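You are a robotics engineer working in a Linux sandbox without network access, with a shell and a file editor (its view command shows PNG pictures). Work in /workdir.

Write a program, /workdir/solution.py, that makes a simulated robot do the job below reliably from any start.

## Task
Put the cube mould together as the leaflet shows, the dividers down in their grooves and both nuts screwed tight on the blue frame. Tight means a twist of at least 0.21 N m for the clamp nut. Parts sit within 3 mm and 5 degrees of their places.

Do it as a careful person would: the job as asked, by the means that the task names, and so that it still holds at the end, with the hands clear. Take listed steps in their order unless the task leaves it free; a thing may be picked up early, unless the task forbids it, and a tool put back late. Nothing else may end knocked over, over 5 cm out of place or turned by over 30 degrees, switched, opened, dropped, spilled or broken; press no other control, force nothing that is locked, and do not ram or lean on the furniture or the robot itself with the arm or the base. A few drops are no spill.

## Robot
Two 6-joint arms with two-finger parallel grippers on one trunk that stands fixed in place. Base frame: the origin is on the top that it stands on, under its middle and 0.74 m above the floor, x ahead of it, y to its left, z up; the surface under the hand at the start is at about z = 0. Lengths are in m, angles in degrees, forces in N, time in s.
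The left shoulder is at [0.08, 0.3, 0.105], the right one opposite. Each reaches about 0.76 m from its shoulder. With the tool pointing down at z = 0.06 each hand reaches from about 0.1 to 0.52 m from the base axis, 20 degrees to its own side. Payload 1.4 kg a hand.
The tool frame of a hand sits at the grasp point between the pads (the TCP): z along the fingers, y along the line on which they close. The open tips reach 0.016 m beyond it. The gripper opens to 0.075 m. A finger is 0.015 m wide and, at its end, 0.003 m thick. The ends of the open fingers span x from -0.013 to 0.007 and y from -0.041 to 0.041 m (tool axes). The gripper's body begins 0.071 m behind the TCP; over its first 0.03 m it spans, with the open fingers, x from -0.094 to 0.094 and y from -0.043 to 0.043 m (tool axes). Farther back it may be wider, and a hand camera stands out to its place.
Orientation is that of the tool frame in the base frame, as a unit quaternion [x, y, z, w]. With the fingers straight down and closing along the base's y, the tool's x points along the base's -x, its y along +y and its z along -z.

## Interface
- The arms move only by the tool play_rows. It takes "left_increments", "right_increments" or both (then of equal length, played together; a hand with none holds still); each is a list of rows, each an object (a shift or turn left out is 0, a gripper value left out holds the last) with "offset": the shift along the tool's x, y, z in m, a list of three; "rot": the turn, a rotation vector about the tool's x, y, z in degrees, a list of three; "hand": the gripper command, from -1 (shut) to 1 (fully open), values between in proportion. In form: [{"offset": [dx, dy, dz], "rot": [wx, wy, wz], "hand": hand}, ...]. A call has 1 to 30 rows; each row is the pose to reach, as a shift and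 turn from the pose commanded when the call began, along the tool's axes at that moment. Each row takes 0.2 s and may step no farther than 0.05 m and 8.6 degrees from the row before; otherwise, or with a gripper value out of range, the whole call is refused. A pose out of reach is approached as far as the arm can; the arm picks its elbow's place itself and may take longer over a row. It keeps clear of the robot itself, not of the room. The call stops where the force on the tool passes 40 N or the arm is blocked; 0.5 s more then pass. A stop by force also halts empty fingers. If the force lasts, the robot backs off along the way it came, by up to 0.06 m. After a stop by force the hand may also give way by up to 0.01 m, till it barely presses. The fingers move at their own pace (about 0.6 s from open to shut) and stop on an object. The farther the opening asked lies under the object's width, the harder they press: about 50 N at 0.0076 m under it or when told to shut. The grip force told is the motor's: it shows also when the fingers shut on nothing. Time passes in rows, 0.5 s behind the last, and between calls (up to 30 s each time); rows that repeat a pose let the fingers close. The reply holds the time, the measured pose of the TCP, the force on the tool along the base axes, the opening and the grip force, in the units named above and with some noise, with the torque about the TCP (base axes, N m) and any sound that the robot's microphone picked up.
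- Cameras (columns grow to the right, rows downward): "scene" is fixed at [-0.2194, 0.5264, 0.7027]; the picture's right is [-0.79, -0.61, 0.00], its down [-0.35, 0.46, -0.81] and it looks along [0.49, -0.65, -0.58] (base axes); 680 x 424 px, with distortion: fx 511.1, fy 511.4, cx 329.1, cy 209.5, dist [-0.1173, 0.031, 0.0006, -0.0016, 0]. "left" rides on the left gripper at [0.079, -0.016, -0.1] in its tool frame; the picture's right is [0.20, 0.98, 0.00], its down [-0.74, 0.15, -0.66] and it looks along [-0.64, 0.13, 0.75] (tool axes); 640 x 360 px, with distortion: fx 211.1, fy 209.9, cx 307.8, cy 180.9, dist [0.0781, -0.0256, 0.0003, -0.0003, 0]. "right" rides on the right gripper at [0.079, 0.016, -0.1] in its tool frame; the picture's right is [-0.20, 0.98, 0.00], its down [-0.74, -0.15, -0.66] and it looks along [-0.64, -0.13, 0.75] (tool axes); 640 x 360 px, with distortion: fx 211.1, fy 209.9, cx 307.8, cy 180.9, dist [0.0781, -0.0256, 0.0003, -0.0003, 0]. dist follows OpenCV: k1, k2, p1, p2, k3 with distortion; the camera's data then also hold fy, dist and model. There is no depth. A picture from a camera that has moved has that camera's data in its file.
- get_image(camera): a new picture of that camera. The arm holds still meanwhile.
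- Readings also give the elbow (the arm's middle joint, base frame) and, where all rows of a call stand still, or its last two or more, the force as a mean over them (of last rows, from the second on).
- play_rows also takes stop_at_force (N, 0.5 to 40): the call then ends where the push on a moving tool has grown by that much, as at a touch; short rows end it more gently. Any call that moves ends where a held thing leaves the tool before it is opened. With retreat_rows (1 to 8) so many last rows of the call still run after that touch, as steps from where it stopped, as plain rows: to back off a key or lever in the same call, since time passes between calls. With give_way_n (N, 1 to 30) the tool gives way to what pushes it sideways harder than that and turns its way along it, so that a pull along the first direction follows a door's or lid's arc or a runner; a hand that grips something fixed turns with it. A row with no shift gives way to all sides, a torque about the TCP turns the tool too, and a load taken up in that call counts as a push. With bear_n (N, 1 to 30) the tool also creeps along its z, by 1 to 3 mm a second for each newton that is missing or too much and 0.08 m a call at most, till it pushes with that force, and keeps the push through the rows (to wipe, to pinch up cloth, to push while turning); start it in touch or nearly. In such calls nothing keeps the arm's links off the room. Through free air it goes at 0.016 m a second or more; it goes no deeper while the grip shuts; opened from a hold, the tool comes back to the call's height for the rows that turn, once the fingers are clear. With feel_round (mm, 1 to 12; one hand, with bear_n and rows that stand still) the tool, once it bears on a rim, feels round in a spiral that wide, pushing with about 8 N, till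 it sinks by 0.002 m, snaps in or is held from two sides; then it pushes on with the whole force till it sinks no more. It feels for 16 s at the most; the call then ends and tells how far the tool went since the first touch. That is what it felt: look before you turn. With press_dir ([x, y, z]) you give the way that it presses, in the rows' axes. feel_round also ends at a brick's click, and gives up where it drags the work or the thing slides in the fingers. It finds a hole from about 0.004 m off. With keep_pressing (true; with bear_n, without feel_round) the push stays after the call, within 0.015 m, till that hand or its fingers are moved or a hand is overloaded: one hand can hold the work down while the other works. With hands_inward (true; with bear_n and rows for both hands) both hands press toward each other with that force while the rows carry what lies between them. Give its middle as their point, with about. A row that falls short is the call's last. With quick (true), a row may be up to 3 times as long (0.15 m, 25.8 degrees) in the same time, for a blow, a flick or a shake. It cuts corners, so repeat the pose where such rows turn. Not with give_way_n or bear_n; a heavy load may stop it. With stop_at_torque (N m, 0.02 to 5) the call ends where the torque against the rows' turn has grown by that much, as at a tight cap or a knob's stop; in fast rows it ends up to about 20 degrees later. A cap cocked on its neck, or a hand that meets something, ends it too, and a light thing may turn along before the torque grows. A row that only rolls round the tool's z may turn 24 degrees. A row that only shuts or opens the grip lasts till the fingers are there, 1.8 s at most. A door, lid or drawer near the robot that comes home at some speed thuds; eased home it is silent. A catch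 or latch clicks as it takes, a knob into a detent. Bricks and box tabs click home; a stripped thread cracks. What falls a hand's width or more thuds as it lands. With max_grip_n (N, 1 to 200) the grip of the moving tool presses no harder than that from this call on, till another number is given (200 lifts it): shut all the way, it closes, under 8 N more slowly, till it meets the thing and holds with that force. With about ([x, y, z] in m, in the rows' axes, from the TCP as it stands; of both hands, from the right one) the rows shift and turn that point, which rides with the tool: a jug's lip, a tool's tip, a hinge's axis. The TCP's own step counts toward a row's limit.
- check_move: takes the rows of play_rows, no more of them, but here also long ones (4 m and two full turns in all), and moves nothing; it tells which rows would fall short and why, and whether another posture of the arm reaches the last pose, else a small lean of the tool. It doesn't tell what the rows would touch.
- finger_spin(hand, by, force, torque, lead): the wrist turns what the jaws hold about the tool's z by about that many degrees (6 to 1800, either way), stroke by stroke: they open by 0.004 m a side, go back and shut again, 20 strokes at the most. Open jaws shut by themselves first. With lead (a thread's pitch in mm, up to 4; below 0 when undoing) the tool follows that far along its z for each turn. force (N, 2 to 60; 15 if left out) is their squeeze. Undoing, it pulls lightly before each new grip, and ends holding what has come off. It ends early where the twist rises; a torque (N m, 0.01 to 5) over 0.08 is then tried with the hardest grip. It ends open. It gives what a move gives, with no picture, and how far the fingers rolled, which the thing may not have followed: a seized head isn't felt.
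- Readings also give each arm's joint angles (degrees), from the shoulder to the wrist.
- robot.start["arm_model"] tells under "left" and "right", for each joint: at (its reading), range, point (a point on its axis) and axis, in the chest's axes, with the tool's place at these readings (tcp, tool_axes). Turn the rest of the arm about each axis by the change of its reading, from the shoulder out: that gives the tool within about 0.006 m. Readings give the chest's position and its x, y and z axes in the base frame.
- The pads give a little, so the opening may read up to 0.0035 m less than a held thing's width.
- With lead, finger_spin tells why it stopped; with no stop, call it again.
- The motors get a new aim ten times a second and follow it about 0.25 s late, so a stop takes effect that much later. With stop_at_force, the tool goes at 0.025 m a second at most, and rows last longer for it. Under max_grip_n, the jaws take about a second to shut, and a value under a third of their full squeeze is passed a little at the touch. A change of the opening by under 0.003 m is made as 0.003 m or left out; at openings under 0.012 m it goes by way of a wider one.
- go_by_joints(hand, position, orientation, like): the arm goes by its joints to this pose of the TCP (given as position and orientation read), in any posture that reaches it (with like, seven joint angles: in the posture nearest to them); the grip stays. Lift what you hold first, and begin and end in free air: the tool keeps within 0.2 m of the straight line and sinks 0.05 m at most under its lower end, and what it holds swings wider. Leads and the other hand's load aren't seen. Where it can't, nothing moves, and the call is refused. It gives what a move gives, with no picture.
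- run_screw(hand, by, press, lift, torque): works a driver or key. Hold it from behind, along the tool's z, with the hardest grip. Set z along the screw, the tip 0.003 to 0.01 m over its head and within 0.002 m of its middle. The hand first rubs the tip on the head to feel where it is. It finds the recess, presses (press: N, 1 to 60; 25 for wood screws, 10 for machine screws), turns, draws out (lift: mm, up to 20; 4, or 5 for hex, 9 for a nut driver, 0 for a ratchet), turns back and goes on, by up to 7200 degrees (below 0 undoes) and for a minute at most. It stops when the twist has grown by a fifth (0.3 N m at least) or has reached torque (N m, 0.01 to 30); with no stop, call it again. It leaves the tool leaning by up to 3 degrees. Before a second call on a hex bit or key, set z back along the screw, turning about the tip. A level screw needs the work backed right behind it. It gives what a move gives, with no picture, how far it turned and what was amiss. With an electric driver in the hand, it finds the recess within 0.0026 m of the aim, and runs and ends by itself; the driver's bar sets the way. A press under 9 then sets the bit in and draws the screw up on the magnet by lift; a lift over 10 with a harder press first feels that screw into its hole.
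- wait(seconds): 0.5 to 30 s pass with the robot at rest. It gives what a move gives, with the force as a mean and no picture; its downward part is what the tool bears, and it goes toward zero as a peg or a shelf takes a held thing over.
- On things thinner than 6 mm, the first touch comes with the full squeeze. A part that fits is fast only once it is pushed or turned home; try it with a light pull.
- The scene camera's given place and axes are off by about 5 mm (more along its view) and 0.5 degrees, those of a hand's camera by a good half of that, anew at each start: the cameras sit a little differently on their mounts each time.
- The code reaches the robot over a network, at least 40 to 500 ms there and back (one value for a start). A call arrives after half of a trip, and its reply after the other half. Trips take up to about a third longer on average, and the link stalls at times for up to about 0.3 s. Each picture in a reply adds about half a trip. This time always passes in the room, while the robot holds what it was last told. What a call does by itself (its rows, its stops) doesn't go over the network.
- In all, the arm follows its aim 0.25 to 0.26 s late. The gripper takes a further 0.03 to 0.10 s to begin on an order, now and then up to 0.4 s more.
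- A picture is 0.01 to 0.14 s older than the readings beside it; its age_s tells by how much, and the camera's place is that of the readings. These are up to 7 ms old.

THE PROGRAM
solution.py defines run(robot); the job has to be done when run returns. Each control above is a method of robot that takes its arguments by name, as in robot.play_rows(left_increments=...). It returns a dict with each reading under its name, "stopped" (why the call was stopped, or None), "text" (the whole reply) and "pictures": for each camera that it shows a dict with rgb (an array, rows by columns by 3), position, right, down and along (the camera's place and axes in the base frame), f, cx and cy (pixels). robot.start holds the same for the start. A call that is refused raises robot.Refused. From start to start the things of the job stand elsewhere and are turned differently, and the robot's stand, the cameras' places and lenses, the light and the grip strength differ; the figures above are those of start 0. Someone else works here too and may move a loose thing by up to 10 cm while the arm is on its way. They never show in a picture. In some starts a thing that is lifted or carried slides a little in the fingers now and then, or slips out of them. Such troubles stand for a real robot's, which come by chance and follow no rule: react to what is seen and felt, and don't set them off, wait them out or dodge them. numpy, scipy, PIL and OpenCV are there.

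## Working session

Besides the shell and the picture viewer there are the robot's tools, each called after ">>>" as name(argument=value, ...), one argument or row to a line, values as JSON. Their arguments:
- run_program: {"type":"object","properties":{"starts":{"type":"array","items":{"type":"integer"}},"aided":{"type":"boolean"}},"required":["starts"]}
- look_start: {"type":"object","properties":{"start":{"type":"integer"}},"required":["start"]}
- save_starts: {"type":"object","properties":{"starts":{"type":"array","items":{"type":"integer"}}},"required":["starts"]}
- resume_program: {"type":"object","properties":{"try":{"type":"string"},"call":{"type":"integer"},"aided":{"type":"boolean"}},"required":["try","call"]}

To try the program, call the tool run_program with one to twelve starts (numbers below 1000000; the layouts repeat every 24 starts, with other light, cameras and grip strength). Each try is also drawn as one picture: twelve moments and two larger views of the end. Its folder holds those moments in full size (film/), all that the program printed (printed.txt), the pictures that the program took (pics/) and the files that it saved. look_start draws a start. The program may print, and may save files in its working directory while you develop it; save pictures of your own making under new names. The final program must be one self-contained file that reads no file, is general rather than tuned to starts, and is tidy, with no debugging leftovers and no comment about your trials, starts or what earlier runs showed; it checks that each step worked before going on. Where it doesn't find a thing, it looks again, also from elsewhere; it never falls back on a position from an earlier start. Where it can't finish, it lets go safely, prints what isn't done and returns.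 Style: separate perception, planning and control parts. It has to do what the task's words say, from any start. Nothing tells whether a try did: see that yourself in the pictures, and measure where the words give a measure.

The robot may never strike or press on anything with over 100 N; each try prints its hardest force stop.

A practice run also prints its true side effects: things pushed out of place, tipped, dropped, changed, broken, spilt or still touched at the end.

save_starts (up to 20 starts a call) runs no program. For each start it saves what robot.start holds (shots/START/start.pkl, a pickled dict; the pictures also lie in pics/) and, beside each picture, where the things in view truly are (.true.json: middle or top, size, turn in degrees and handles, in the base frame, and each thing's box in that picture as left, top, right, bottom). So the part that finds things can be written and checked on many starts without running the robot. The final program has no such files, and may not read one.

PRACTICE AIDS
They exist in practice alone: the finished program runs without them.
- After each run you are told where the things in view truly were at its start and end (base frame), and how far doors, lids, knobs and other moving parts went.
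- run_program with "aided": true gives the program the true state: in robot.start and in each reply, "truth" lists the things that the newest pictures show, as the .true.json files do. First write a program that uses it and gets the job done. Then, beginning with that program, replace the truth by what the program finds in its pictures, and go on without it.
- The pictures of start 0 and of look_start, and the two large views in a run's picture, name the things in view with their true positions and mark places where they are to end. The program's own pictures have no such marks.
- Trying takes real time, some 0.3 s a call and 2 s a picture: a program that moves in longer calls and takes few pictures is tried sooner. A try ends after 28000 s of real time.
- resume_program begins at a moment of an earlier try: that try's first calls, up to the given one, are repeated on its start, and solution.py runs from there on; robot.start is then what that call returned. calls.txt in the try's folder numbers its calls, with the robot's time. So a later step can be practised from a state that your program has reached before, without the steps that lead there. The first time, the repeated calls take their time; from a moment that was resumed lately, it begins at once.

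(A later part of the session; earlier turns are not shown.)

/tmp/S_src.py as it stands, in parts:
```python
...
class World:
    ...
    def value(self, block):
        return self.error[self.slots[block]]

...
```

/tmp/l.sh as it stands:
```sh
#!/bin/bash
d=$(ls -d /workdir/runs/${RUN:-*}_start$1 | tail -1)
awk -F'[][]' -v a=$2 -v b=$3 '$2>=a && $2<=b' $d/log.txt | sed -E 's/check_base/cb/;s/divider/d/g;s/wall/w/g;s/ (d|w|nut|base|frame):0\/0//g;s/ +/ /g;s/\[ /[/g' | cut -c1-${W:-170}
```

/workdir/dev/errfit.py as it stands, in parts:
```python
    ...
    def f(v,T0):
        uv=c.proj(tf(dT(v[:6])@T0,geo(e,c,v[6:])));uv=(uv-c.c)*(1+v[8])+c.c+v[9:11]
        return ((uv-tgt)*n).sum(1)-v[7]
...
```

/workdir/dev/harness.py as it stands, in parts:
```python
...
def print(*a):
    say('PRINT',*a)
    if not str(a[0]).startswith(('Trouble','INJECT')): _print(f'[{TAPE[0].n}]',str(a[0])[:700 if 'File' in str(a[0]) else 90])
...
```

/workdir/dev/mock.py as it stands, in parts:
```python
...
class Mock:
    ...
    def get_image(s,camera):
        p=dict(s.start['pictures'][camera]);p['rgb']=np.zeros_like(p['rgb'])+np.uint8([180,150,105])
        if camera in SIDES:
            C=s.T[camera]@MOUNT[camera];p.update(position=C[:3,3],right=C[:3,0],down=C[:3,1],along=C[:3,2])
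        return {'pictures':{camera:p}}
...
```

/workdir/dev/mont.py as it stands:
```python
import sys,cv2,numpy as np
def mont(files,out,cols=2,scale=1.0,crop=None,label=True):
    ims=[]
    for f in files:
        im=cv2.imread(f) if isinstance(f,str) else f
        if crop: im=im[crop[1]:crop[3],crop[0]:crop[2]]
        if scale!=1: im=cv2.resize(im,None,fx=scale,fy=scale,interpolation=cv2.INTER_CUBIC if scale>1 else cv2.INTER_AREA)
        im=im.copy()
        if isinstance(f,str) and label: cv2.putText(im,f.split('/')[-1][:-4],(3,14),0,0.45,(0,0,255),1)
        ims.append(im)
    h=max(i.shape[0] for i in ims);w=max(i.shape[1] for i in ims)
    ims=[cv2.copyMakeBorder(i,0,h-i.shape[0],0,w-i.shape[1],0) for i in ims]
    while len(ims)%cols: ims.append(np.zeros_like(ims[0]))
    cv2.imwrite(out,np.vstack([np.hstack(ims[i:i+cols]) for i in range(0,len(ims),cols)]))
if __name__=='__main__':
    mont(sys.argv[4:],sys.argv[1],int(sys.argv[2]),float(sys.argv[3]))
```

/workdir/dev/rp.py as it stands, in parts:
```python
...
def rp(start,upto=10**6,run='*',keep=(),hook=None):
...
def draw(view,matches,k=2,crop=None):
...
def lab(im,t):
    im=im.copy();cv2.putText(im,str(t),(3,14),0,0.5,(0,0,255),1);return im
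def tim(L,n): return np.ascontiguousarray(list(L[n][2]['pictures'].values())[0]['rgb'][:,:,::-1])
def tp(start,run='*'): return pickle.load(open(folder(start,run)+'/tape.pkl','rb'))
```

>>> run_program(
  starts=[180,181,182,183,184,185,186,187,188,189,190,191],
)

```text
start 180: the program ran to its end; ended at 1314 s after 605 calls; force stops 0; side effects: none; picture: runs/032_start180/film.png
truly, at the start (base frame, m): mould base middle [0.292, -0.292, 0.047], turned 145.0 degrees; grooved wall middle [0.437, 0.154, 0.025], turned 25.0 degrees; grooved wall middle [0.127, -0.005, 0.025], turned -90.0 degrees; mould divider middle [0.193, -0.473, 0.035], turned -80.0 degrees; mould divider middle [0.201, -0.516, 0.035], turned -80.0 degrees; mould divider middle [0.208, -0.559, 0.035], turned -80.0 degrees; mould divider middle [0.216, -0.603, 0.035], turned -80.0 degrees; filling frame middle [0.348, -0.646, 0.006], turned -104.0 degrees; clamp nut middle [0.335, -0.069, 0.008], turned -19.0 degrees; clamp nut middle [0.101, -0.174, 0.008], turned 20.0 degrees; leaflet middle [0.598, -0.192, 0.133], turned -93.0 degrees; divider holder middle [0.205, -0.538, 0.011], turned -80.0 degrees
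truly, at the end (base frame, m): mould base middle [0.292, -0.292, 0.047], turned 145.0 degrees; grooved wall middle [0.311, -0.266, 0.037], turned -35.0 degrees; grooved wall middle [0.273, -0.32, 0.037], turned 145.0 degrees; mould divider middle [0.269, -0.277, 0.037], turned -35.0 degrees; mould divider middle [0.315, -0.31, 0.037], turned -35.0 degrees; mould divider middle [0.36, -0.341, 0.037], turned -35.0 degrees; filling frame middle [0.292, -0.292, 0.068], turned -36.0 degrees; clamp nut middle [0.194, -0.223, 0.082], turned -44.0 degrees; clamp nut middle [0.39, -0.362, 0.082], turned 42.0 degrees; divider holder middle [0.205, -0.537, 0.011], turned -80.0 degrees
[605] The mould is assembled.

start 181: the program ran to its end; ended at 1275 s after 594 calls; force stops 1, the hardest at 40 N; side effects: none; picture: runs/032_start181/film.png
truly, at the start (base frame, m): mould base middle [0.336, -0.172, 0.047], turned -49.0 degrees; grooved wall middle [0.173, 0.064, 0.025], turned 144.0 degrees; grooved wall middle [0.182, -0.181, 0.025], turned 141.0 degrees; mould divider middle [0.397, -0.432, 0.035], turned -51.0 degrees; mould divider middle [0.425, -0.466, 0.035], turned -51.0 degrees; mould divider middle [0.452, -0.501, 0.035], turned -51.0 degrees; mould divider middle [0.48, -0.535, 0.035], turned -51.0 degrees; filling frame middle [0.642, -0.377, 0.006], turned 14.0 degrees; clamp nut middle [0.388, -0.037, 0.008], turned -75.0 degrees; clamp nut middle [0.517, -0.172, 0.008], turned -2.0 degrees; leaflet middle [0.533, 0.038, 0.133], turned -45.0 degrees; divider holder middle [0.438, -0.483, 0.011], turned -51.0 degrees
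truly, at the end (base frame, m): mould base middle [0.336, -0.172, 0.047], turned -49.0 degrees; grooved wall middle [0.311, -0.194, 0.037], turned 131.0 degrees; grooved wall middle [0.361, -0.151, 0.037], turned -49.0 degrees; mould divider middle [0.281, -0.109, 0.037], turned -49.0 degrees; mould divider middle [0.318, -0.151, 0.037], turned -50.0 degrees; mould divider middle [0.354, -0.194, 0.037], turned -49.0 degrees; mould divider middle [0.391, -0.237, 0.037], turned -49.0 degrees; filling frame middle [0.336, -0.173, 0.068], turned -49.0 degrees; clamp nut middle [0.257, -0.082, 0.082], turned -116.0 degrees; clamp nut middle [0.415, -0.263, 0.082], turned -58.0 degrees; divider holder middle [0.438, -0.483, 0.011], turned -51.0 degrees
[594] The mould is assembled.

start 182: the program ran to its end; ended at 1474 s after 679 calls; force stops 0; side effects: none; picture: runs/032_start182/film.png
truly, at the start (base frame, m): mould base middle [0.339, -0.03, 0.047], turned -90.0 degrees; grooved wall middle [0.423, 0.313, 0.025], turned -127.0 degrees; grooved wall middle [0.138, -0.036, 0.025], turned 88.0 degrees; mould divider middle [0.241, -0.238, 0.035], turned -87.0 degrees; mould divider middle [0.244, -0.282, 0.035], turned -87.0 degrees; mould divider middle [0.246, -0.326, 0.035], turned -87.0 degrees; mould divider middle [0.248, -0.37, 0.035], turned -87.0 degrees; filling frame middle [0.498, -0.428, 0.006], turned -31.0 degrees; clamp nut middle [0.326, 0.176, 0.008], turned 15.0 degrees; clamp nut middle [0.377, -0.229, 0.008], turned 151.0 degrees; divider holder middle [0.245, -0.304, 0.011], turned -87.0 degrees; leaflet middle [0.588, -0.057, 0.133], turned -90.0 degrees
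truly, at the end (base frame, m): mould base middle [0.339, -0.029, 0.047], turned -90.0 degrees; grooved wall middle [0.306, -0.029, 0.037], turned 90.0 degrees; grooved wall middle [0.372, -0.03, 0.037], turned -91.0 degrees; mould divider middle [0.34, -0.001, 0.037], turned -91.0 degrees; mould divider middle [0.34, 0.054, 0.037], turned 89.0 degrees; mould divider middle [0.339, -0.113, 0.037], turned -91.0 degrees; mould divider middle [0.34, -0.057, 0.037], turned -91.0 degrees; filling frame middle [0.339, -0.03, 0.068], turned 90.0 degrees; clamp nut middle [0.34, 0.091, 0.082], turned -177.0 degrees; clamp nut middle [0.339, -0.149, 0.082], turned -124.0 degrees; divider holder middle [0.244, -0.303, 0.011], turned -87.0 degrees
[679] The mould is assembled.

start 183: the program ran to its end; ended at 1400 s after 602 calls; force stops 0; side effects: none; picture: runs/032_start183/film.png
truly, at the start (base frame, m): mould base middle [0.348, -0.046, 0.047], turned 71.0 degrees; grooved wall middle [0.378, 0.343, 0.025], turned -173.0 degrees; grooved wall middle [0.05, 0.098, 0.025], turned -172.0 degrees; mould divider middle [0.246, -0.265, 0.035], turned -89.0 degrees; mould divider middle [0.247, -0.309, 0.035], turned -89.0 degrees; mould divider middle [0.248, -0.353, 0.035], turned -89.0 degrees; mould divider middle [0.249, -0.397, 0.035], turned -89.0 degrees; filling frame middle [0.386, -0.367, 0.006], turned 93.0 degrees; clamp nut middle [0.462, 0.202, 0.008], turned 171.0 degrees; clamp nut middle [0.192, -0.173, 0.008], turned -149.0 degrees; divider holder middle [0.247, -0.331, 0.011], turned -89.0 degrees; leaflet middle [0.592, -0.046, 0.133], turned -90.0 degrees
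truly, at the end (base frame, m): mould base middle [0.348, -0.046, 0.047], turned 71.0 degrees; grooved wall middle [0.317, -0.035, 0.037], turned 71.0 degrees; grooved wall middle [0.38, -0.057, 0.037], turned -109.0 degrees; mould divider middle [0.339, -0.072, 0.037], turned -109.0 degrees; mould divider middle [0.377, 0.033, 0.037], turned 71.0 degrees; mould divider middle [0.358, -0.02, 0.037], turned -109.0 degrees; filling frame middle [0.348, -0.045, 0.068], turned -109.0 degrees; clamp nut middle [0.388, 0.067, 0.082], turned -101.0 degrees; clamp nut middle [0.309, -0.159, 0.082], turned -170.0 degrees; divider holder middle [0.247, -0.331, 0.011], turned -89.0 degrees
[602] The mould is assembled.

start 184: the program ran to its end; ended at 1392 s after 583 calls; force stops 0; side effects: none; picture: runs/032_start184/film.png
truly, at the start (base frame, m): mould base middle [0.29, -0.07, 0.047], turned 81.0 degrees; grooved wall middle [0.132, -0.029, 0.025], turned 119.0 degrees; grooved wall middle [0.218, 0.337, 0.025], turned 121.0 degrees; mould divider middle [0.319, -0.297, 0.035], turned -119.0 degrees; mould divider middle [0.297, -0.336, 0.035], turned -119.0 degrees; mould divider middle [0.276, -0.374, 0.035], turned -119.0 degrees; mould divider middle [0.254, -0.413, 0.035], turned -119.0 degrees; filling frame middle [0.441, -0.281, 0.006], turned -87.0 degrees; clamp nut middle [0.371, 0.185, 0.008], turned -24.0 degrees; clamp nut middle [0.292, 0.139, 0.008], turned -118.0 degrees; divider holder middle [0.286, -0.355, 0.011], turned -119.0 degrees; leaflet middle [0.604, -0.05, 0.133], turned -90.0 degrees
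truly, at the end (base frame, m): mould base middle [0.29, -0.07, 0.047], turned 81.0 degrees; grooved wall middle [0.257, -0.064, 0.037], turned 81.0 degrees; grooved wall middle [0.322, -0.076, 0.037], turned -99.0 degrees; mould divider middle [0.304, 0.013, 0.037], turned -100.0 degrees; mould divider middle [0.285, -0.097, 0.037], turned -100.0 degrees; mould divider middle [0.294, -0.043, 0.037], turned -100.0 degrees; filling frame middle [0.29, -0.07, 0.068], turned 81.0 degrees; clamp nut middle [0.309, 0.048, 0.082], turned 143.0 degrees; clamp nut middle [0.27, -0.188, 0.082], turned -144.0 degrees; divider holder middle [0.286, -0.355, 0.011], turned -119.0 degrees
[583] The mould is assembled.

start 185: the program ran to its end; ended at 1443 s after 623 calls; force stops 0; side effects: none; picture: runs/032_start185/film.png
truly, at the start (base frame, m): mould base middle [0.241, -0.12, 0.047], turned 161.0 degrees; grooved wall middle [0.388, 0.213, 0.025], turned 70.0 degrees; grooved wall middle [0.215, 0.289, 0.025], turned 103.0 degrees; mould divider middle [0.237, -0.269, 0.035], turned -99.0 degrees; mould divider middle [0.23, -0.313, 0.035], turned -99.0 degrees; mould divider middle [0.223, -0.356, 0.035], turned -99.0 degrees; mould divider middle [0.216, -0.4, 0.035], turned -99.0 degrees; filling frame middle [0.461, -0.39, 0.006], turned 174.0 degrees; clamp nut middle [0.353, 0.047, 0.008], turned -42.0 degrees; clamp nut middle [0.23, 0.074, 0.008], turned 164.0 degrees; divider holder middle [0.226, -0.335, 0.011], turned -99.0 degrees; leaflet middle [0.557, -0.074, 0.133], turned -91.0 degrees
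truly, at the end (base frame, m): mould base middle [0.241, -0.12, 0.047], turned 161.0 degrees; grooved wall middle [0.252, -0.088, 0.037], turned -19.0 degrees; grooved wall middle [0.231, -0.151, 0.037], turned 161.0 degrees; mould divider middle [0.268, -0.129, 0.037], turned -19.0 degrees; mould divider middle [0.215, -0.111, 0.037], turned -19.0 degrees; mould divider middle [0.321, -0.147, 0.037], turned -19.0 degrees; filling frame middle [0.241, -0.12, 0.068], turned 161.0 degrees; clamp nut middle [0.128, -0.081, 0.082], turned -65.0 degrees; clamp nut middle [0.355, -0.159, 0.082], turned 146.0 degrees; divider holder middle [0.226, -0.335, 0.011], turned -99.0 degrees
[623] The mould is assembled.

start 186: the program ran to its end; ended at 1371 s after 587 calls; force stops 0; side effects: none; picture: runs/032_start186/film.png
truly, at the start (base frame, m): mould base middle [0.28, -0.089, 0.047], turned -105.0 degrees; grooved wall middle [0.147, 0.126, 0.025], turned -172.0 degrees; grooved wall middle [0.455, 0.188, 0.025], turned -2.0 degrees; mould divider middle [0.194, -0.363, 0.035], turned -107.0 degrees; mould divider middle [0.181, -0.405, 0.035], turned -107.0 degrees; mould divider middle [0.169, -0.447, 0.035], turned -107.0 degrees; mould divider middle [0.156, -0.49, 0.035], turned -107.0 degrees; filling frame middle [0.404, -0.47, 0.006], turned -21.0 degrees; clamp nut middle [0.408, -0.228, 0.008], turned 21.0 degrees; clamp nut middle [0.415, 0.108, 0.008], turned 127.0 degrees; divider holder middle [0.175, -0.426, 0.011], turned -107.0 degrees
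truly, at the end (base frame, m): mould base middle [0.28, -0.089, 0.047], turned -105.0 degrees; grooved wall middle [0.248, -0.08, 0.037], turned 75.0 degrees; grooved wall middle [0.312, -0.098, 0.037], turned -105.0 degrees; mould divider middle [0.303, -0.008, 0.037], turned 74.0 degrees; mould divider middle [0.288, -0.062, 0.037], turned 74.0 degrees; mould divider middle [0.272, -0.116, 0.037], turned -106.0 degrees; mould divider middle [0.258, -0.17, 0.037], turned -106.0 degrees; filling frame middle [0.281, -0.089, 0.068], turned 75.0 degrees; clamp nut middle [0.248, -0.205, 0.082], turned 3.0 degrees; clamp nut middle [0.312, 0.027, 0.082], turned -140.0 degrees; divider holder middle [0.175, -0.426, 0.011], turned -107.0 degrees
[587] The mould is assembled.

start 187: the program ran to its end; ended at 1552 s after 697 calls; force stops 0; side effects: none; picture: runs/032_start187/film.png
truly, at the start (base frame, m): mould base middle [0.281, -0.268, 0.047], turned -160.0 degrees; grooved wall middle [0.383, 0.139, 0.025], turned -98.0 degrees; grooved wall middle [0.189, 0.023, 0.025], turned -97.0 degrees; mould divider middle [0.231, -0.449, 0.035], turned -117.0 degrees; mould divider middle [0.211, -0.488, 0.035], turned -117.0 degrees; mould divider middle [0.19, -0.527, 0.035], turned -117.0 degrees; mould divider middle [0.17, -0.566, 0.035], turned -117.0 degrees; filling frame middle [0.394, -0.562, 0.006], turned -109.0 degrees; clamp nut middle [0.351, -0.056, 0.008], turned -129.0 degrees; clamp nut middle [0.467, -0.294, 0.008], turned -154.0 degrees; divider holder middle [0.201, -0.508, 0.011], turned -117.0 degrees
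truly, at the end (base frame, m): mould base middle [0.281, -0.268, 0.047], turned -160.0 degrees; grooved wall middle [0.27, -0.237, 0.037], turned 20.0 degrees; grooved wall middle [0.292, -0.299, 0.037], turned -160.0 degrees; mould divider middle [0.36, -0.24, 0.037], turned -160.0 degrees; mould divider middle [0.254, -0.278, 0.037], turned -160.0 degrees; mould divider middle [0.202, -0.297, 0.037], turned -160.0 degrees; mould divider middle [0.307, -0.259, 0.037], turned 20.0 degrees; filling frame middle [0.281, -0.267, 0.068], turned 20.0 degrees; clamp nut middle [0.394, -0.228, 0.082], turned 90.0 degrees; clamp nut middle [0.168, -0.309, 0.082], turned 55.0 degrees; divider holder middle [0.201, -0.508, 0.011], turned -117.0 degrees
[697] The mould is assembled.

start 188: the program ran to its end; ended at 1269 s after 579 calls; force stops 0; side effects: none; picture: runs/032_start188/film.png
truly, at the start (base frame, m): mould base middle [0.183, -0.035, 0.047], turned -90.0 degrees; grooved wall middle [0.38, 0.22, 0.025], turned -84.0 degrees; grooved wall middle [0.23, 0.23, 0.025], turned 18.0 degrees; mould divider middle [0.242, -0.25, 0.035], turned -96.0 degrees; mould divider middle [0.237, -0.293, 0.035], turned -96.0 degrees; mould divider middle [0.233, -0.337, 0.035], turned -96.0 degrees; mould divider middle [0.228, -0.381, 0.035], turned -96.0 degrees; filling frame middle [0.354, -0.223, 0.006], turned -87.0 degrees; clamp nut middle [0.339, 0.038, 0.008], turned 18.0 degrees; clamp nut middle [0.465, 0.318, 0.008], turned -126.0 degrees; divider holder middle [0.235, -0.315, 0.011], turned -96.0 degrees; leaflet middle [0.548, 0.016, 0.133], turned -92.0 degrees
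truly, at the end (base frame, m): mould base middle [0.183, -0.035, 0.047], turned -90.0 degrees; grooved wall middle [0.15, -0.035, 0.037], turned 90.0 degrees; grooved wall middle [0.217, -0.035, 0.037], turned -90.0 degrees; mould divider middle [0.184, -0.119, 0.037], turned -90.0 degrees; mould divider middle [0.184, -0.007, 0.037], turned 90.0 degrees; mould divider middle [0.184, 0.049, 0.037], turned 90.0 degrees; mould divider middle [0.183, -0.063, 0.037], turned -90.0 degrees; filling frame middle [0.184, -0.035, 0.068], turned 90.0 degrees; clamp nut middle [0.184, -0.155, 0.082], turned -13.0 degrees; clamp nut middle [0.183, 0.085, 0.082], turned 116.0 degrees; divider holder middle [0.235, -0.315, 0.011], turned -96.0 degrees
[579] The mould is assembled.

start 189: the program ran to its end; ended at 1636 s after 743 calls; force stops 0; side effects: none; picture: runs/032_start189/film.png
truly, at the start (base frame, m): mould base middle [0.288, -0.202, 0.047], turned -10.0 degrees; grooved wall middle [0.27, 0.242, 0.025], turned 80.0 degrees; grooved wall middle [0.117, 0.008, 0.025], turned -105.0 degrees; mould divider middle [0.235, -0.35, 0.035], turned -85.0 degrees; mould divider middle [0.238, -0.393, 0.035], turned -85.0 degrees; mould divider middle [0.242, -0.437, 0.035], turned -85.0 degrees; mould divider middle [0.245, -0.481, 0.035], turned -85.0 degrees; filling frame middle [0.447, -0.478, 0.006], turned 177.0 degrees; clamp nut middle [0.13, 0.238, 0.008], turned -20.0 degrees; clamp nut middle [0.4, 0.241, 0.008], turned 22.0 degrees; divider holder middle [0.24, -0.415, 0.011], turned -85.0 degrees
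truly, at the end (base frame, m): mould base middle [0.288, -0.202, 0.047], turned -10.0 degrees; grooved wall middle [0.294, -0.17, 0.037], turned -10.0 degrees; grooved wall middle [0.282, -0.235, 0.037], turned 170.0 degrees; mould divider middle [0.26, -0.198, 0.037], turned -10.0 degrees; mould divider middle [0.316, -0.207, 0.037], turned -10.0 degrees; mould divider middle [0.371, -0.217, 0.037], turned -9.0 degrees; filling frame middle [0.288, -0.202, 0.068], turned 170.0 degrees; clamp nut middle [0.406, -0.223, 0.082], turned 26.0 degrees; clamp nut middle [0.17, -0.181, 0.082], turned -106.0 degrees; divider holder middle [0.24, -0.415, 0.011], turned -85.0 degrees
[743] The mould is assembled.

start 190: the program ran to its end; ended at 1320 s after 568 calls; force stops 0; side effects: none; picture: runs/032_start190/film.png
truly, at the start (base frame, m): mould base middle [0.383, -0.26, 0.047], turned 91.0 degrees; grooved wall middle [0.355, 0.107, 0.025], turned 103.0 degrees; grooved wall middle [0.119, 0.084, 0.025], turned 78.0 degrees; mould divider middle [0.229, -0.388, 0.035], turned -92.0 degrees; mould divider middle [0.228, -0.432, 0.035], turned -92.0 degrees; mould divider middle [0.226, -0.476, 0.035], turned -92.0 degrees; mould divider middle [0.225, -0.52, 0.035], turned -92.0 degrees; filling frame middle [0.533, -0.52, 0.006], turned -157.0 degrees; clamp nut middle [0.274, -0.026, 0.008], turned 74.0 degrees; clamp nut middle [0.172, -0.151, 0.008], turned -121.0 degrees; divider holder middle [0.227, -0.454, 0.011], turned -92.0 degrees; leaflet middle [0.585, -0.107, 0.133], turned -85.0 degrees
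truly, at the end (base frame, m): mould base middle [0.383, -0.26, 0.047], turned 91.0 degrees; grooved wall middle [0.35, -0.261, 0.037], turned 91.0 degrees; grooved wall middle [0.416, -0.259, 0.037], turned -89.0 degrees; mould divider middle [0.385, -0.343, 0.037], turned -88.0 degrees; mould divider middle [0.382, -0.232, 0.037], turned -89.0 degrees; mould divider middle [0.383, -0.287, 0.037], turned -89.0 degrees; filling frame middle [0.382, -0.259, 0.068], turned -89.0 degrees; clamp nut middle [0.38, -0.14, 0.082], turned 161.0 degrees; clamp nut middle [0.385, -0.38, 0.082], turned -72.0 degrees; divider holder middle [0.227, -0.454, 0.011], turned -92.0 degrees
[568] The mould is assembled.

start 191: the program ran to its end; ended at 1503 s after 693 calls; force stops 0; side effects: none; picture: runs/032_start191/film.png
truly, at the start (base frame, m): mould base middle [0.297, -0.093, 0.047], turned -94.0 degrees; grooved wall middle [0.413, 0.283, 0.025], turned -135.0 degrees; grooved wall middle [0.162, -0.097, 0.025], turned 87.0 degrees; mould divider middle [0.2, -0.328, 0.035], turned -67.0 degrees; mould divider middle [0.217, -0.368, 0.035], turned -67.0 degrees; mould divider middle [0.234, -0.409, 0.035], turned -67.0 degrees; mould divider middle [0.252, -0.449, 0.035], turned -67.0 degrees; filling frame middle [0.437, -0.36, 0.006], turned -95.0 degrees; clamp nut middle [0.42, 0.034, 0.008], turned 173.0 degrees; clamp nut middle [0.417, -0.018, 0.008], turned 163.0 degrees; divider holder middle [0.226, -0.388, 0.011], turned -67.0 degrees; leaflet middle [0.606, -0.096, 0.133], turned -90.0 degrees
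truly, at the end (base frame, m): mould base middle [0.297, -0.093, 0.047], turned -94.0 degrees; grooved wall middle [0.33, -0.095, 0.037], turned -95.0 degrees; grooved wall middle [0.264, -0.09, 0.037], turned 86.0 degrees; mould divider middle [0.304, -0.009, 0.037], turned 86.0 degrees; mould divider middle [0.294, -0.12, 0.037], turned -94.0 degrees; mould divider middle [0.298, -0.065, 0.037], turned -94.0 degrees; mould divider middle [0.291, -0.176, 0.037], turned -94.0 degrees; filling frame middle [0.297, -0.092, 0.068], turned 86.0 degrees; clamp nut middle [0.306, 0.027, 0.082], turned -2.0 degrees; clamp nut middle [0.287, -0.212, 0.082], turned -106.0 degrees; divider holder middle [0.226, -0.388, 0.011], turned -67.0 degrees
[693] The mould is assembled.
```

```bash
cd /workdir; cp /tmp/final.py /tmp/final_032.py; cp /tmp/final.py dev/final_032.py; for d in runs/031_start* runs/032_start*; do echo "$(basename $d): $(grep -E 'Trouble|SOUND' $d/log.txt | sed -E 's/PRINT Trouble: //;s/the //g' | cut -c1-75 | tr '\n' ';') tw $(grep ' tighten' $d/log.txt | sed -E 's/.*\((True|False), (np.float64\()?([-0-9.]*|None).*/\3/' | cut -c1-4| tr '\n' ' ')"; done
```

```text
031_start168:  tw 0.54 0.54 0.52 0.54 
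031_start169: [246] frame is not where it was; tw 0.36 0.58 0.55 0.61 
031_start170: [157] left arm was stopped: stopped in row 6 (left hand): held thing left t;[352] nut does not sit in its place; tw 0.44 0.48 0.49 0.58 
031_start171:  tw 
031_start172:  tw 0.4 0.61 0.49 0.53 
031_start173: [49] right arm was stopped: stopped in row 5 (right hand): held thing left ; tw 0.38 0.45 0.48 0.42 
031_start174:  tw 0.45 0.52 0.53 0.61 
031_start175: [117] holder is not where it was; tw 0.31 0.57 0.45 0.53 
031_start176: [243] right arm was stopped: stopped in row 5 (right hand): held thing left;[308] nut is not where it was; tw 0.47 0.43 0.52 0.4 
031_start177: [67] wall is not where it was; tw 0.41 0.64 0.58 0.69 
031_start178: [115] right arm was stopped: stopped in row 2 (right hand): held thing left;[137] right arm was stopped: stopped in row 6 (right hand): held thing left; tw 0.47 0.35 0.45 0.43 
031_start179: [298] nut is not where it was;[407] mould base is not where it was;[481] mould base is not where it was;[487] mould base is not where it was;[493] mould base is not where it was;[499] mould base is not where it was; tw 
032_start180:  tw 0.47 0.59 0.55 0.5 
032_start181: [224] frame is not where it was;[237] right arm was stopped: stopped in row 5 (right hand): force on tool p; tw 0.53 0.57 0.57 0.62 
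032_start182: [186] right arm was stopped: stopped in row 8 (right hand): held thing left; tw 0.32 0.59 0.53 0.55 
032_start183:  tw 0.48 0.55 0.5 0.59 
032_start184:  tw 0.4 0.45 0.44 0.42 
032_start185: [125] right arm was stopped: stopped in row 5 (right hand): held thing left; tw 0.36 0.48 0.52 0.48 
032_start186:  tw 0.54 0.55 0.49 0.52 
032_start187: [316] right arm was stopped: stopped in row 5 (right hand): held thing left;[334] nut is not where it was; tw 0.44 0.57 0.51 0.51 
032_start188:  tw 0.37 0.51 0.5 0.51 
032_start189: [56] right arm was stopped: stopped in row 11 (right hand): held thing left;[140] left arm was stopped: stopped in row 4 (left hand): held thing left t; tw 0.47 0.55 0.53 0.52 
032_start190:  tw 0.31 0.51 0.48 0.47 
032_start191: [49] right arm was stopped: stopped in row 7 (right hand): held thing left ; tw 0.52 0.5 0.58 0.49 
```

```bash
cd /workdir && export OMP_NUM_THREADS=1; RUN=032 /tmp/l.sh 181 218 262 | grep -v search; cat /tmp/c.py; RUN=032 python3 /tmp/c.py 181:230:242; grep -h "force on tool" runs/032_start181/log.txt; RUN=031 /tmp/l.sh 170 335 375 | grep -v search
```

```text
[218] press_down miss [0.4 2. -0.1 0.5 -0.3 0.1] F [-0.8 -0.3 2.3]
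[222] cb d:43/47 base:31/32 w:198/209 w:190/203 d:39/43 d:44/48 d:50/51 d:43/47 [-0. 0. -0.5 -0.2 0.1 0.2]
[222] cb base:31/32 w:199/209 w:190/203 d:39/43 d:43/48 d:50/51 d:48/53 
[222] put_in d [0. -0.4 -0.2 -0. 0. -0.4]
[222] hold frame right cost 4.2 -> base (0.000,0.000,0.062,0) up [0. 0. 1.]
[222] take_up frame right lean 36 at [-2.43 33. 18.56] width 16 fallen False
[224] spot right frame 0.0 0.0 
[224] PRINT Trouble: the frame is not where it was
[230] spot scene frame (0.656,-0.385,0.000,13) 
[232] spot right frame (0.657,-0.384,0.000,13) [1. 0.4 0. 0. -0. 0.4]
[232] hold frame right cost 3.8 -> base (0.000,0.000,0.062,0) up [0. 0. 1.]
[232] take_up frame right lean 36 at [-2.43 33. 18.56] width 16 fallen False
[234] spot right frame (0.662,-0.384,0.000,13) [5.1 -1.2 0. 0. 0. -0.1]
[237] PRINT Trouble: the right arm was stopped: stopped in row 5 (right hand): the force on the tool passed its limit at 40 N (the readings are from after the stop); the 
[239] hold frame right cost 4.7 -> base (0.000,0.000,0.062,0) up [0. 0. 1.]
[239] take_up frame right lean 42 at [-2.23 33. 18.07] width 16 fallen False
[241] spot right frame 0.0 0.0 
[248] close_on True gap 0.0156 miss [-2.3 -0.9 1.8 -0. -0.7 -0.1]
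[250] take_up gap 0.0156 sag [8.44 -2.38 15. ] F [0.5 -0.9 -4.5] M [0.13 0.09 -0.03]
[252] load True frame:161/197 [3.4 -0.4 -0.9]
[252] cb base:32/32 w:1/6 w:63/66 d:4/5 d:2/3 
[257] load True frame:166/198 [3.3 -0.4 -0.9]
[257] cb base:37/37 w:54/58 w:85/89 d:4/8 d:5/9 
[261] work_in True depth [3.45 4.22] miss [0.1 0.6 1.7 0.2 -0.2 0. ] F [0.5 0.1 -2.3]
[262] load True frame:167/197 [3.3 -0.4 -0.9]
[262] cb base:38/38 w:55/60 w:94/99 d:9/16 d:6/14 
import sys;sys.path.insert(0,'/workdir/dev')
from rp import *
np.set_printoptions(precision=3,suppress=True,linewidth=200)
for a in sys.argv[1:]:
    st,f,t=map(int,a.split(':'));L=tp(st,os.environ.get('RUN','*'))
    for n in range(f,t+1):
        nm,kw,r=L[n]
        if nm!='play_rows': print(n,nm);continue
        k=[k for k in kw if 'increments' in k][0];sd=k.split('_')[0];rows=kw[k]
        print(st,n,sd,len(rows),rows[-1].get('hand'),'t',r['clock'],np.array(r[sd+'_position']),'gap',r[sd+'_finger_gap'],'gf',r[sd+'_finger_force'],'F',r[sd+'_ft_force'],(r['stopped'] or '')[:20])
230 get_image
181 231 right 18 None t 405.8 [ 0.604 -0.364  0.138] gap 0.0752 gf 0.0 F [-6.5, 2.0, -2.1] 
232 get_image
181 233 right 14 0.06666666666666665 t 411.3 [ 0.635 -0.346  0.051] gap 0.04 gf 0.0 F [1.5, -0.2, 0.0] 
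234 get_image
181 235 right 2 None t 412.9 [ 0.639 -0.345  0.051] gap 0.04 gf 0.1 F [1.9, 0.1, 1.4] 
181 236 right 2 None t 413.9 [ 0.641 -0.345  0.041] gap 0.04 gf 0.1 F [3.4, -0.9, 1.0] 
181 237 right 5 None t 415.4 [ 0.639 -0.347  0.022] gap 0.04 gf 0.1 F [3.4, 0.6, 0.4] stopped in row 5 (ri
181 238 right 4 0.38666666666666694 t 416.9 [ 0.646 -0.346  0.031] gap 0.052 gf 0.0 F [1.0, -0.3, 0.4] 
181 239 right 5 None t 418.5 [ 0.65  -0.346  0.057] gap 0.052 gf 0.0 F [4.8, 0.1, 2.3] 
181 240 right 3 0.06666666666666665 t 421.4 [ 0.65  -0.344  0.065] gap 0.04 gf 0.0 F [-9.1, 1.9, -2.2] 
241 get_image
181 242 right 2 None t 422.9 [ 0.645 -0.344  0.05 ] gap 0.04 gf 0.1 F [-5.9, 1.7, -0.9] 
[335] load True nut:23/27 [1.8 2.6 -1.7]
[335] cb base:96/96 frame:177/191 w:12/12 nut:26/29 d:0/6 d:17/26 d:17/18 
[340] load True nut:23/27 [1.9 2.5 -2.1]
[340] cb base:96/96 frame:179/194 w:12/12 nut:25/28 d:0/6 d:19/26 d:16/16 
[344] work_in True depth [6.26 6.26] miss [-0.5 0.8 -0.8 0.2 0. 0. ] F [-2.6 1.1 -1.8]
[345] load True nut:18/27 [2. 3.8 -8.8]
[345] cb base:94/94 frame:175/190 w:12/12 nut:20/24 d:0/7 d:11/11 d:14/14 
[346] press_down miss [-0.4 -0. -0.6 0.1 0. -0.2] F [0.3 0. 2.9]
[350] cb nut:38/38 base:91/91 frame:213/215 w:8/8 w:4/8 nut:38/38 nut:24/24 d:0/4 d:1/2 d:2/2 [-0.6 -0.4 3.6 -3.1 2.3 -0. ]
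[352] cb nut:34/39 base:70/70 frame:258/260 w:8/8 w:1/16 nut:34/39 d:0/15 d:45/48 d:45/48 [-0.3 -0.7 4.1 -3.2 5.1 0. ]
[352] cb nut:34/39 base:70/70 frame:258/260 w:8/8 w:1/16 nut:34/39 d:0/15 d:45/48 d:45/48 [-0.3 -0.7 4.1 -3.2 5.1 0. ]
[352] PRINT Trouble: the nut does not sit in its place
[354] hold nut left cost 1.4 -> base (0.120,0.000,0.082,0) up [0. 0. 1.]
[354] take_up nut left lean 23 at [-2.74 0. 18.96] width 29 fallen False
[356] cb nut:41/42 base:15/15 frame:88/88 w:5/7 w:15/15 nut:41/42 [-1.4 0.8 1.4 0.1 1.6 -0.5]
[362] close_on True gap 0.0288 miss [0. -0.5 -0.5 0.2 -0.2 0.2]
[364] take_up gap 0.0288 sag [1.11 -0.31 2.19] F [3.1 -0.6 2.2] M [-0.02 0.1 0. ]
[366] load True nut:27/27 [-1.1 1.8 -2.9]
[366] cb frame:105/105 
[369] load True nut:26/27 [-1.2 1.9 -2.9]
[369] cb base:13/13 frame:109/112 
[373] work_in True depth [6.4 6.4] miss [0.7 0.5 -0.9 0.1 -0. 0.2] F [0.4 -0.4 -0.7]
[374] load True nut:26/27 [-1.3 2. -2.9]
[374] cb frame:102/106 
[375] press_down miss [0.7 0.1 -0.4 -0.1 -0.4 0.1] F [2. -0.9 3.6]
```

```bash
cd /workdir && export OMP_NUM_THREADS=1; head -c 2500 dev/errmodel.py; echo; echo ....; head -c 2500 dev/errfit.py; cat > /tmp/a.py <<'E'
import sys;sys.path.insert(0,'/workdir/dev')
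from rp import *
np.set_printoptions(precision=2,suppress=True,linewidth=200)
K=(224,232,234,241)
ns,job,fits,L=rp(181,242,keep=K)
ims=[]
for n in K:
    v,M=max(fits[n],key=lambda f:ns['agreement'](f[1])*(f[1][0].thing.shape.name=='frame'))
    ims.append(lab(draw(v,M,1),str(n)+' '+ns['ms'](M)))
mont(ims,'/workdir/pics/m.png',2)
w=job.world
for s in ('left','right'):
    for k in ('foot','zero','play','mount'): print(s,k,(w.value((s,k))*([1000]*3+[57.3]*3 if k in('foot','mount') else 57.3)).round(1))
E
python3 /tmp/a.py
```

```text
from edge import *
MOUNT={'left':pose(Rot.from_matrix([[0.2046,-0.7377,-0.6433],[0.9788,0.1542,0.1346],[0,-0.6572,0.7537]]).as_matrix(),(0.0787,-0.0166,-0.0998)),
       'right':pose(Rot.from_matrix([[-0.2004,-0.7390,-0.6432],[0.9797,-0.151,-0.1318],[0,-0.6566,0.7543]]).as_matrix(),(0.0787,0.0166,-0.0998))}
if __name__=='__main__':
  P=pics('005_start7')
  B=pose(rot(2,-95*D),(0.304,-0.065,0));out=[]
  for e in P:
    c=Cam(e[3]);T,r,ee,tgt,n,cov=fit_base(c,e[1],inv(c.T)@B)
    C=B@inv(T)
    q=ik(e[1],c.T@inv(MOUNT[e[1]]));qt=ik(e[1],C@inv(MOUNT[e[1]]))
    print(e[1],len(r),'%.2f %.2f'%(np.median(np.abs(r)),np.mean(np.abs(r)<1)),((C-c.T)[:3,3]*1000).round(1),(rv(C[:3,:3]@c.T[:3,:3].T)/D).round(1),(q/D).round(0),((qt-q)/D).round(1))
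    out.append((e[1],q,ee,tgt,n,r,e[3]))
  pickle.dump(out,open('/tmp/fits.pkl','wb'))

....
from errmodel import *
F=pickle.load(open('/tmp/fits.pkl','rb'))
MASS=[0,1.47,0.98,0.47,0.40,0.7]
COM=[(0,0,0),(0,0,0.13),(0.12,0,0.054),(0.0,0,-0.05),(0,0,-0.03),(-0.005,0,-0.07)]
def grav(side,q):
    L=links(side,q);t=np.zeros(6)
    for i in range(6):
        for j in range(i,6):
            t[i]+=np.cross(tf(L[j],np.array([COM[j]]))[0]-L[i][:3,3],[0,0,-9.81*MASS[j]])@L[i][:3,AX[i]]
    return t
data=[];prev={}
B0=pose(rot(2,-95*D),(0.304,-0.065,0))
def geo(e,c,v):
    P=e[:,:3].copy();P[P[:,2]>0,2]=0.008+v[0];return P
for side,q,e,tgt,n,r,p in F:
    ok=np.abs(r)<0.5;e,tgt,n=e[ok],tgt[ok],n[ok];c=Cam(p)
    dq=q-prev.get(side,q);prev[side]=q
    T0=inv(c.T)@B0
    def f(v,T0):
        uv=c.proj(tf(dT(v[:6])@T0,geo(e,c,v[6:])));uv=(uv-c.c)*(1+v[8])+c.c+v[9:11]
        return ((uv-tgt)*n).sum(1)-v[7]
    r=least_squares(lambda v:f(np.r_[v,np.zeros(5)],T0),np.zeros(6),x_scale=.01);T0=dT(r.x)@T0
    r0=f(np.zeros(11),T0);J=np.array([(f(np.eye(11)[i]*1e-6,T0)-r0)/1e-6 for i in range(11)]).T
    Q,Rr=np.linalg.qr(J);w=1/0.5
    data.append(dict(side=side,q=q,T=T0,A=Rr*w,b=Q.T@r0*w,g=grav(side,q),sg=np.sign(dq)))
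def vec(T): return np.r_[T[:3,3],rv(T[:3,:3])]
NP=44
sig1=np.r_[[4*D]*6,[.003]*3,[.3*D]*3,[.3*D,.3*D,.3*D,1*D,1*D,1*D],[.5*D]*12,.3,.01,2,2,[.003]*3,[.5*D]*3,[.002]*4]
def links2(side,q,dl):
    T=np.eye(4)
    for i in range(6):
        o=np.array(OFF[i] if i else (0.06,SH[side],0),float)
        if i in(2,3,4): o=o*(1+dl[i-2]/np.linalg.norm(o))
        T=T@pose(rot(AX[i],q[i]),o)
    return T@TOOL
def run(opt,sj):
    mask=np.r_[np.ones(12),['c' in opt]*6,['b' in opt]*6,['s' in opt]*6,1,['f' in opt]*3,['a' in opt]*6,['l' in opt]*4]
    sig=np.r_[.0004,.0004,.3*D,.003,sig1*mask,sig1*mask]
    def one(x,d,dq=0):
        o=x[4:4+NP] if d['side']=='left' else x[4+NP:]
        qq=d['q']+o[:6]+o[12:18]*d['g']+o[18:24]*d['sg']+o[24:30]*np.tanh(d['g']/0.05)+dq
        S=pose(None,(0.06,SH[d['side']],0))
        C=S@dT(o[34:40])@inv(S)@links2(d['side'],qq,o[40:44])@MOUNT[d['side']]@dT(o[6:12])
        B=pose(rot(2,-95*D+x[2]),(0.304+x[0],-0.065+x[1],0))
        return d['A']@np.r_[vec(inv(C)@B@inv(d['T'])),x[3],o[30:34]]+d['b']
    x=np.zeros(len(sig));act=np.nonzero(sig)[0]
    for it in range(4):
        H=np.diag(1/sig[act]**2);g=x[act]/sig[act]**2;cost=(x[act]**2/sig[act]**2).sum();dqs=[]
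        for d in data:
            r=one(x,d);J=np.array([(one(x+np.eye(len(x))[i]*1e-6,d)-r)/1e-6 for i in act]).T
            G=np.array([(one(x,d,np.eye(6)[i]*1e-6left foot [-7.  -0.1 -7.5  0.2 -0.4 -0. ]
left zero [ 0.   1.5 -3.2 -3.1  0.5 -0.1]
left play [-0.  0.  0. -0. -0.  0.]
left mount [-0.6 -0.7 -1.9  0.1  0.4 -0.1]
right foot [-6.3  0.7  3.7  0.2 -0.4 -0. ]
right zero [-0.3  0.4  0.  -5.5 -1.9 -3.6]
right play [-0.  0.  0. -0. -0.  0.]
right mount [-1.4  1.5 -3.7  0.   0.  -0.1]
```

View /workdir/pics/m.png

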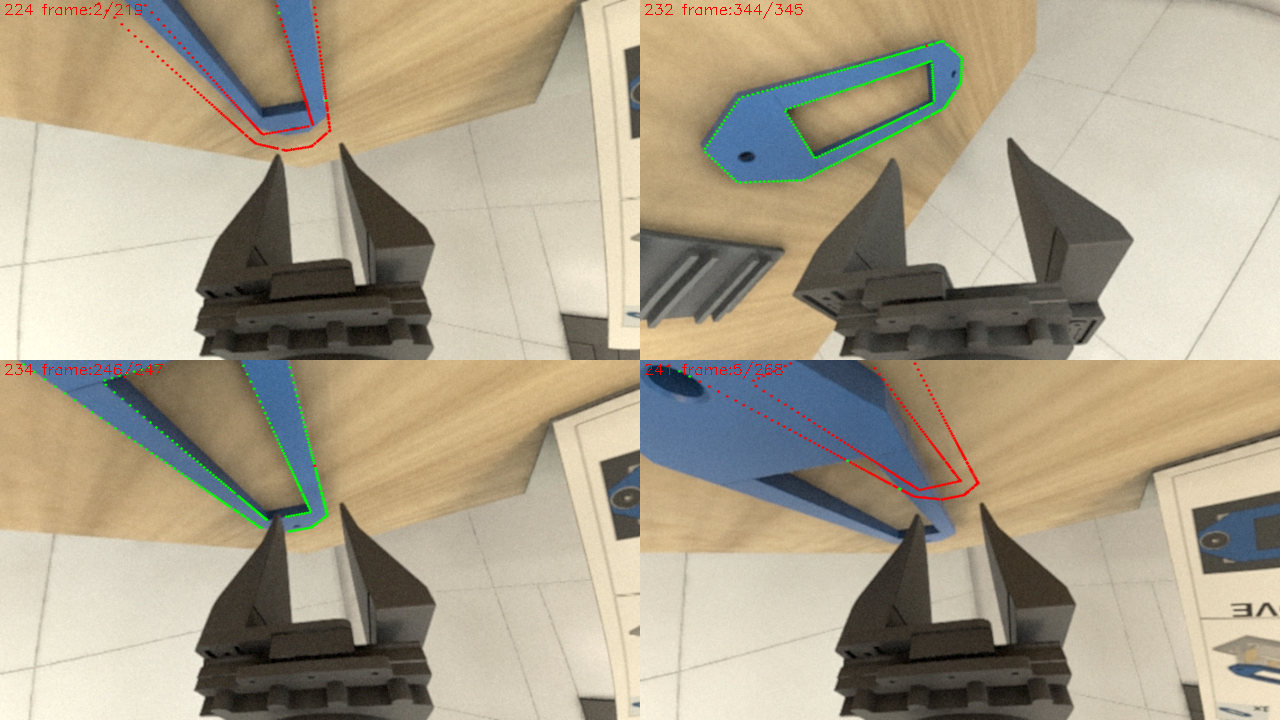

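```bash
cd /workdir && export OMP_NUM_THREADS=1; cat > /tmp/a.py <<'E'
import sys;sys.path.insert(0,'/workdir/dev')
from rp import *
L=tp(181,'032')
ims=[cv2.resize(tim(L,n),None,fx=1.5,fy=1.5,interpolation=cv2.INTER_CUBIC) for n in (241,)]
mont(ims,'/workdir/pics/m.png',1)
print(L[237][2]['text'][:900])
for n in (234,241): print(L[n][2]['pictures']['right']['position'],L[n][2]['pictures']['right']['along'])
E
python3 /tmp/a.py; RUN=032 python3 /tmp/c.py 181:242:252; grep -n "def frame_handling" -A22 src/e_planning.py; sed -n 81,104p src/b_models.py
```

```text
clock: 415.4
left_position: [0.1443, 0.4815, 0.185]
left_orientation: [-0.537, 0.843, 0.021, 0.037]
left_ft_force: [0.8, -0.8, -0.7]
left_moment: [0.04, 0.02, -0.03]
left_finger_gap: 0.0752
left_finger_force: 0.1
left_joint angles: [-65.2, -8.9, 0.0, 98.4, 85.6, 89.8, -0.2]
left_elbow: [0.051, 0.281, 0.3659]
right_position: [0.6395, -0.3468, 0.0218]
right_orientation: [-0.143, 0.95, 0.052, 0.271]
right_ft_force: [3.4, 0.6, 0.4]
right_moment: [0.02, 0.07, 0.0]
right_finger_gap: 0.04
right_finger_force: 0.1
right_joint angles: [-7.0, 59.7, 0.0, 41.3, 49.8, 76.2, -20.6]
right_elbow: [0.3059, -0.33, 0.2381]
right joints allow a turn about the tool's z of: [140.0, -100.0]
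chest position: [-0.0, -0.0001, 0.1049]
chest axes: [[1.0, 0.0, 0.0], [0.0, 1.0, 0.0], [0.0, 0.0, 1.0]]
stops so far: 1, the hardest at 40 N
stopped in row 5 (right hand): the force on the tool passed its limit at 40 N (the 
[ 0.5167 -0.3666  0.094 ] [ 0.9397  0.159  -0.3027]
[ 0.5264 -0.3662  0.0875] [ 0.9725  0.1764 -0.1523]
181 242 right 2 None t 422.9 [ 0.645 -0.344  0.05 ] gap 0.04 gf 0.1 F [-5.9, 1.7, -0.9] 
181 243 right 2 None t 423.8 [ 0.64  -0.344  0.033] gap 0.04 gf 0.1 F [-3.8, 0.9, 0.6] 
181 244 right 5 None t 425.4 [ 0.646 -0.345  0.009] gap 0.04 gf 0.1 F [1.2, 0.3, 0.7] 
181 245 right 2 None t 426.4 [ 0.645 -0.345  0.006] gap 0.04 gf 0.1 F [-1.1, 0.0, 0.4] 
181 246 right 2 None t 427.4 [ 0.645 -0.345  0.006] gap 0.04 gf 0.0 F [1.8, -1.1, 2.1] 
181 247 right 2 None t 428.3 [ 0.644 -0.345  0.006] gap 0.04 gf 0.1 F [-1.4, 0.6, -0.4] 
181 248 right 4 -1.0 t 430.1 [ 0.644 -0.345  0.006] gap 0.0156 gf 59.1 F [0.5, 0.8, 0.6] 
181 249 right 7 None t 432.1 [ 0.633 -0.342  0.026] gap 0.0156 gf 58.8 F [-1.0, -0.3, -3.9] 
181 250 right 3 None t 433.3 [ 0.639 -0.343  0.034] gap 0.0156 gf 59.1 F [0.5, -0.9, -4.5] 
181 251 right 24 None t 439.2 [ 0.372 -0.163  0.13 ] gap 0.0152 gf 58.9 F [-0.1, -0.1, -2.4] 
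252 get_image
249:def frame_handling():
250-    def rail_grasps(*xs):
251-        spots = [(x * MM, 0.033, 0, abs(x) / 10) for x in xs]
252-        return grasps_from_above(FRAME, Pinch(0.016, 0.04, 0.026), spots, BOTH_WAYS, LEANS[:15])
253-    return Handling(FRAME.half_turns(), rail_grasps(0), rail_grasps(25, -25, 50, -50))
254-
255-
256-def nut_handling():
257-    grasps = functools.partial(grasps_from_above, NUT)
258-    wide, narrow = Pinch(2 * NUT_RADIUS, 0.052, 0.042), Pinch(2 * NUT_RADIUS, 0.038, 0.038)
259-    rescues = [grasp for pinch, cost in ((wide, 0), (narrow, 2))
260-               for height, lie in ((0.011, UPRIGHT), (0.005, UPSIDE_DOWN))
261-               for grasp in grasps(pinch, [(0, 0, height, cost)], [0], LEANS, [lie], held=PAD_END)]
262-    rescues += grasps(narrow, [(0.003, 0, NUT_RADIUS, 2)], BOTH_WAYS, LEANS[:5], [PITCHED], held=PAD_END)
263-    return Handling([flat_pose(0, 0, yaw * DEG) for yaw in range(0, 360, 20)],
264-                    grasps(wide, [(0, 0, 0.02, 0)], [0], LEANS), rescues, [PITCHED])
265-
266-
267-HANDLING = {WALL: wall_handling(), DIVIDER: divider_handling(), FRAME: frame_handling(), NUT: nut_handling()}
268-NUT_PINCH = HANDLING[NUT].pinch
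269-LIFT, SAG, STAND_OFF = 0.042, 0.012, 0.09
270-
271-
FINGER_BALLS = balls(surface_points(FINGER.bodies, 7 * MM))
WRIST_BALLS = np.vstack([balls(surface_points(PALM.bodies, 16 * MM), 2 * MM),
                         strung((-0.044, 0, -0.118), (-0.044, 0, -0.166), 3, 0.037),
                         strung((-0.015, 0, -0.125), (0.079, 0, -0.11), 6, 0.016)])
UPPER_ARM_BALLS = 6
LINK_BALLS = {1: strung((0, 0, 0.06), (0, 0, 0.264), UPPER_ARM_BALLS, 0.037),
              2: np.vstack([strung((0, 0, 0), (0.05, 0, 0.055), 3, 0.052),
                            strung((0.08, 0, 0.06), (0.245, 0, 0.06), 6, 0.043)]),
              3: np.array([(0, 0, -0.035, 0.04), (0.03, 0, -0.07, 0.043), (0.062, 0, -0.07, 0.043)])}


def hand_balls(side, gap):
    """Balls that cover a hand with its camera, in the tool frame."""
    camera = balls([apply(MOUNT[side], (0, 0, -0.008))], 0.02)
    return np.vstack([moved_balls(finger, FINGER_BALLS) for finger in finger_poses(gap)] + [WRIST_BALLS, camera])


def link_balls(frames):
    return np.vstack([moved_balls(frames[joint], rows) for joint, rows in LINK_BALLS.items()])


def arm_balls(frames):
    """Few balls that cover a whole arm with its hand."""
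    hand = [(-0.044, 0, -0.14, 0.045), (-0.044, 0, -0.07, 0.072), (-0.01, 0, -0.015, 0.05), (0.06, 0, -0.11, 0.045)]
```

View /workdir/pics/m.png

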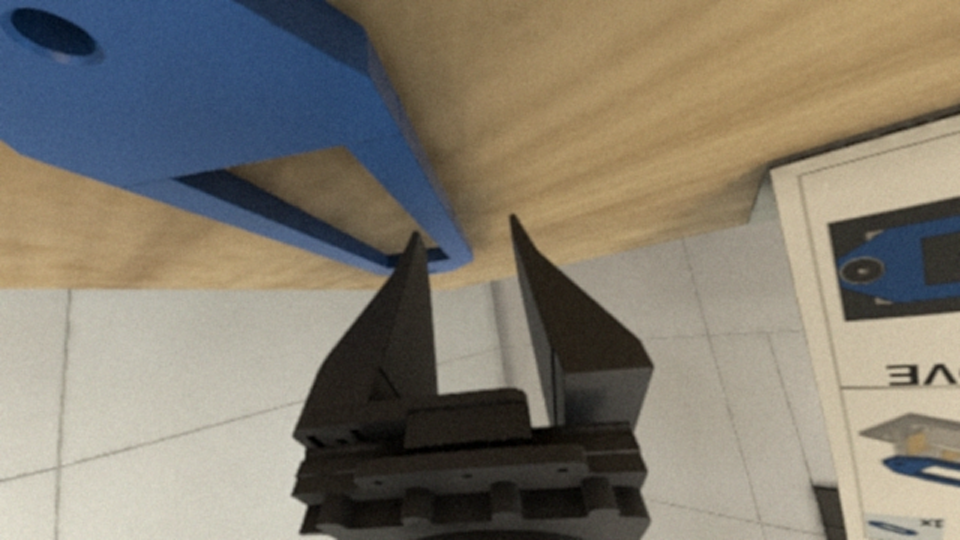

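```bash
cd /workdir && export OMP_NUM_THREADS=1; sed -n 236,240p runs/032_start181/calls.txt | cut -c1-200; cat > /tmp/mkrep.py <<'E'
import sys;sys.path.insert(0,'/workdir/dev')
from rp import *
st,f,t=map(int,sys.argv[1].split(':'));name=sys.argv[2]
L=tp(st,os.environ.get('RUN','*'))
calls=[(L[n][0],L[n][1]) for n in range(f,t+1)]
open('/workdir/solution.py','w').write(f'''import numpy as np
CALLS={calls!r}
def show(robot,n):
    r=robot.get_image(camera="scene")
    print(n,[(np.round(u["centre"],3).tolist(),{{k:v for k,v in u.items() if k in("tilt","yaw","turn")}}) for u in r.get("truth",[]) if "{name}" in u["name"]])
def run(robot):
    show(robot,0)
    for n,(nm,kw) in enumerate(CALLS):
        r=getattr(robot,nm)(**kw)
        print(nm,r.get("right_position"),r.get("stopped"))
        if nm!="get_image": show(robot,n+{f})
''')
E
RUN=032 python3 /tmp/mkrep.py 181:236:241 frame
```

```text
236 413.9 s play_rows
237 415.4 s play_rows
238 416.9 s play_rows
239 418.5 s play_rows
240 421.4 s play_rows
```

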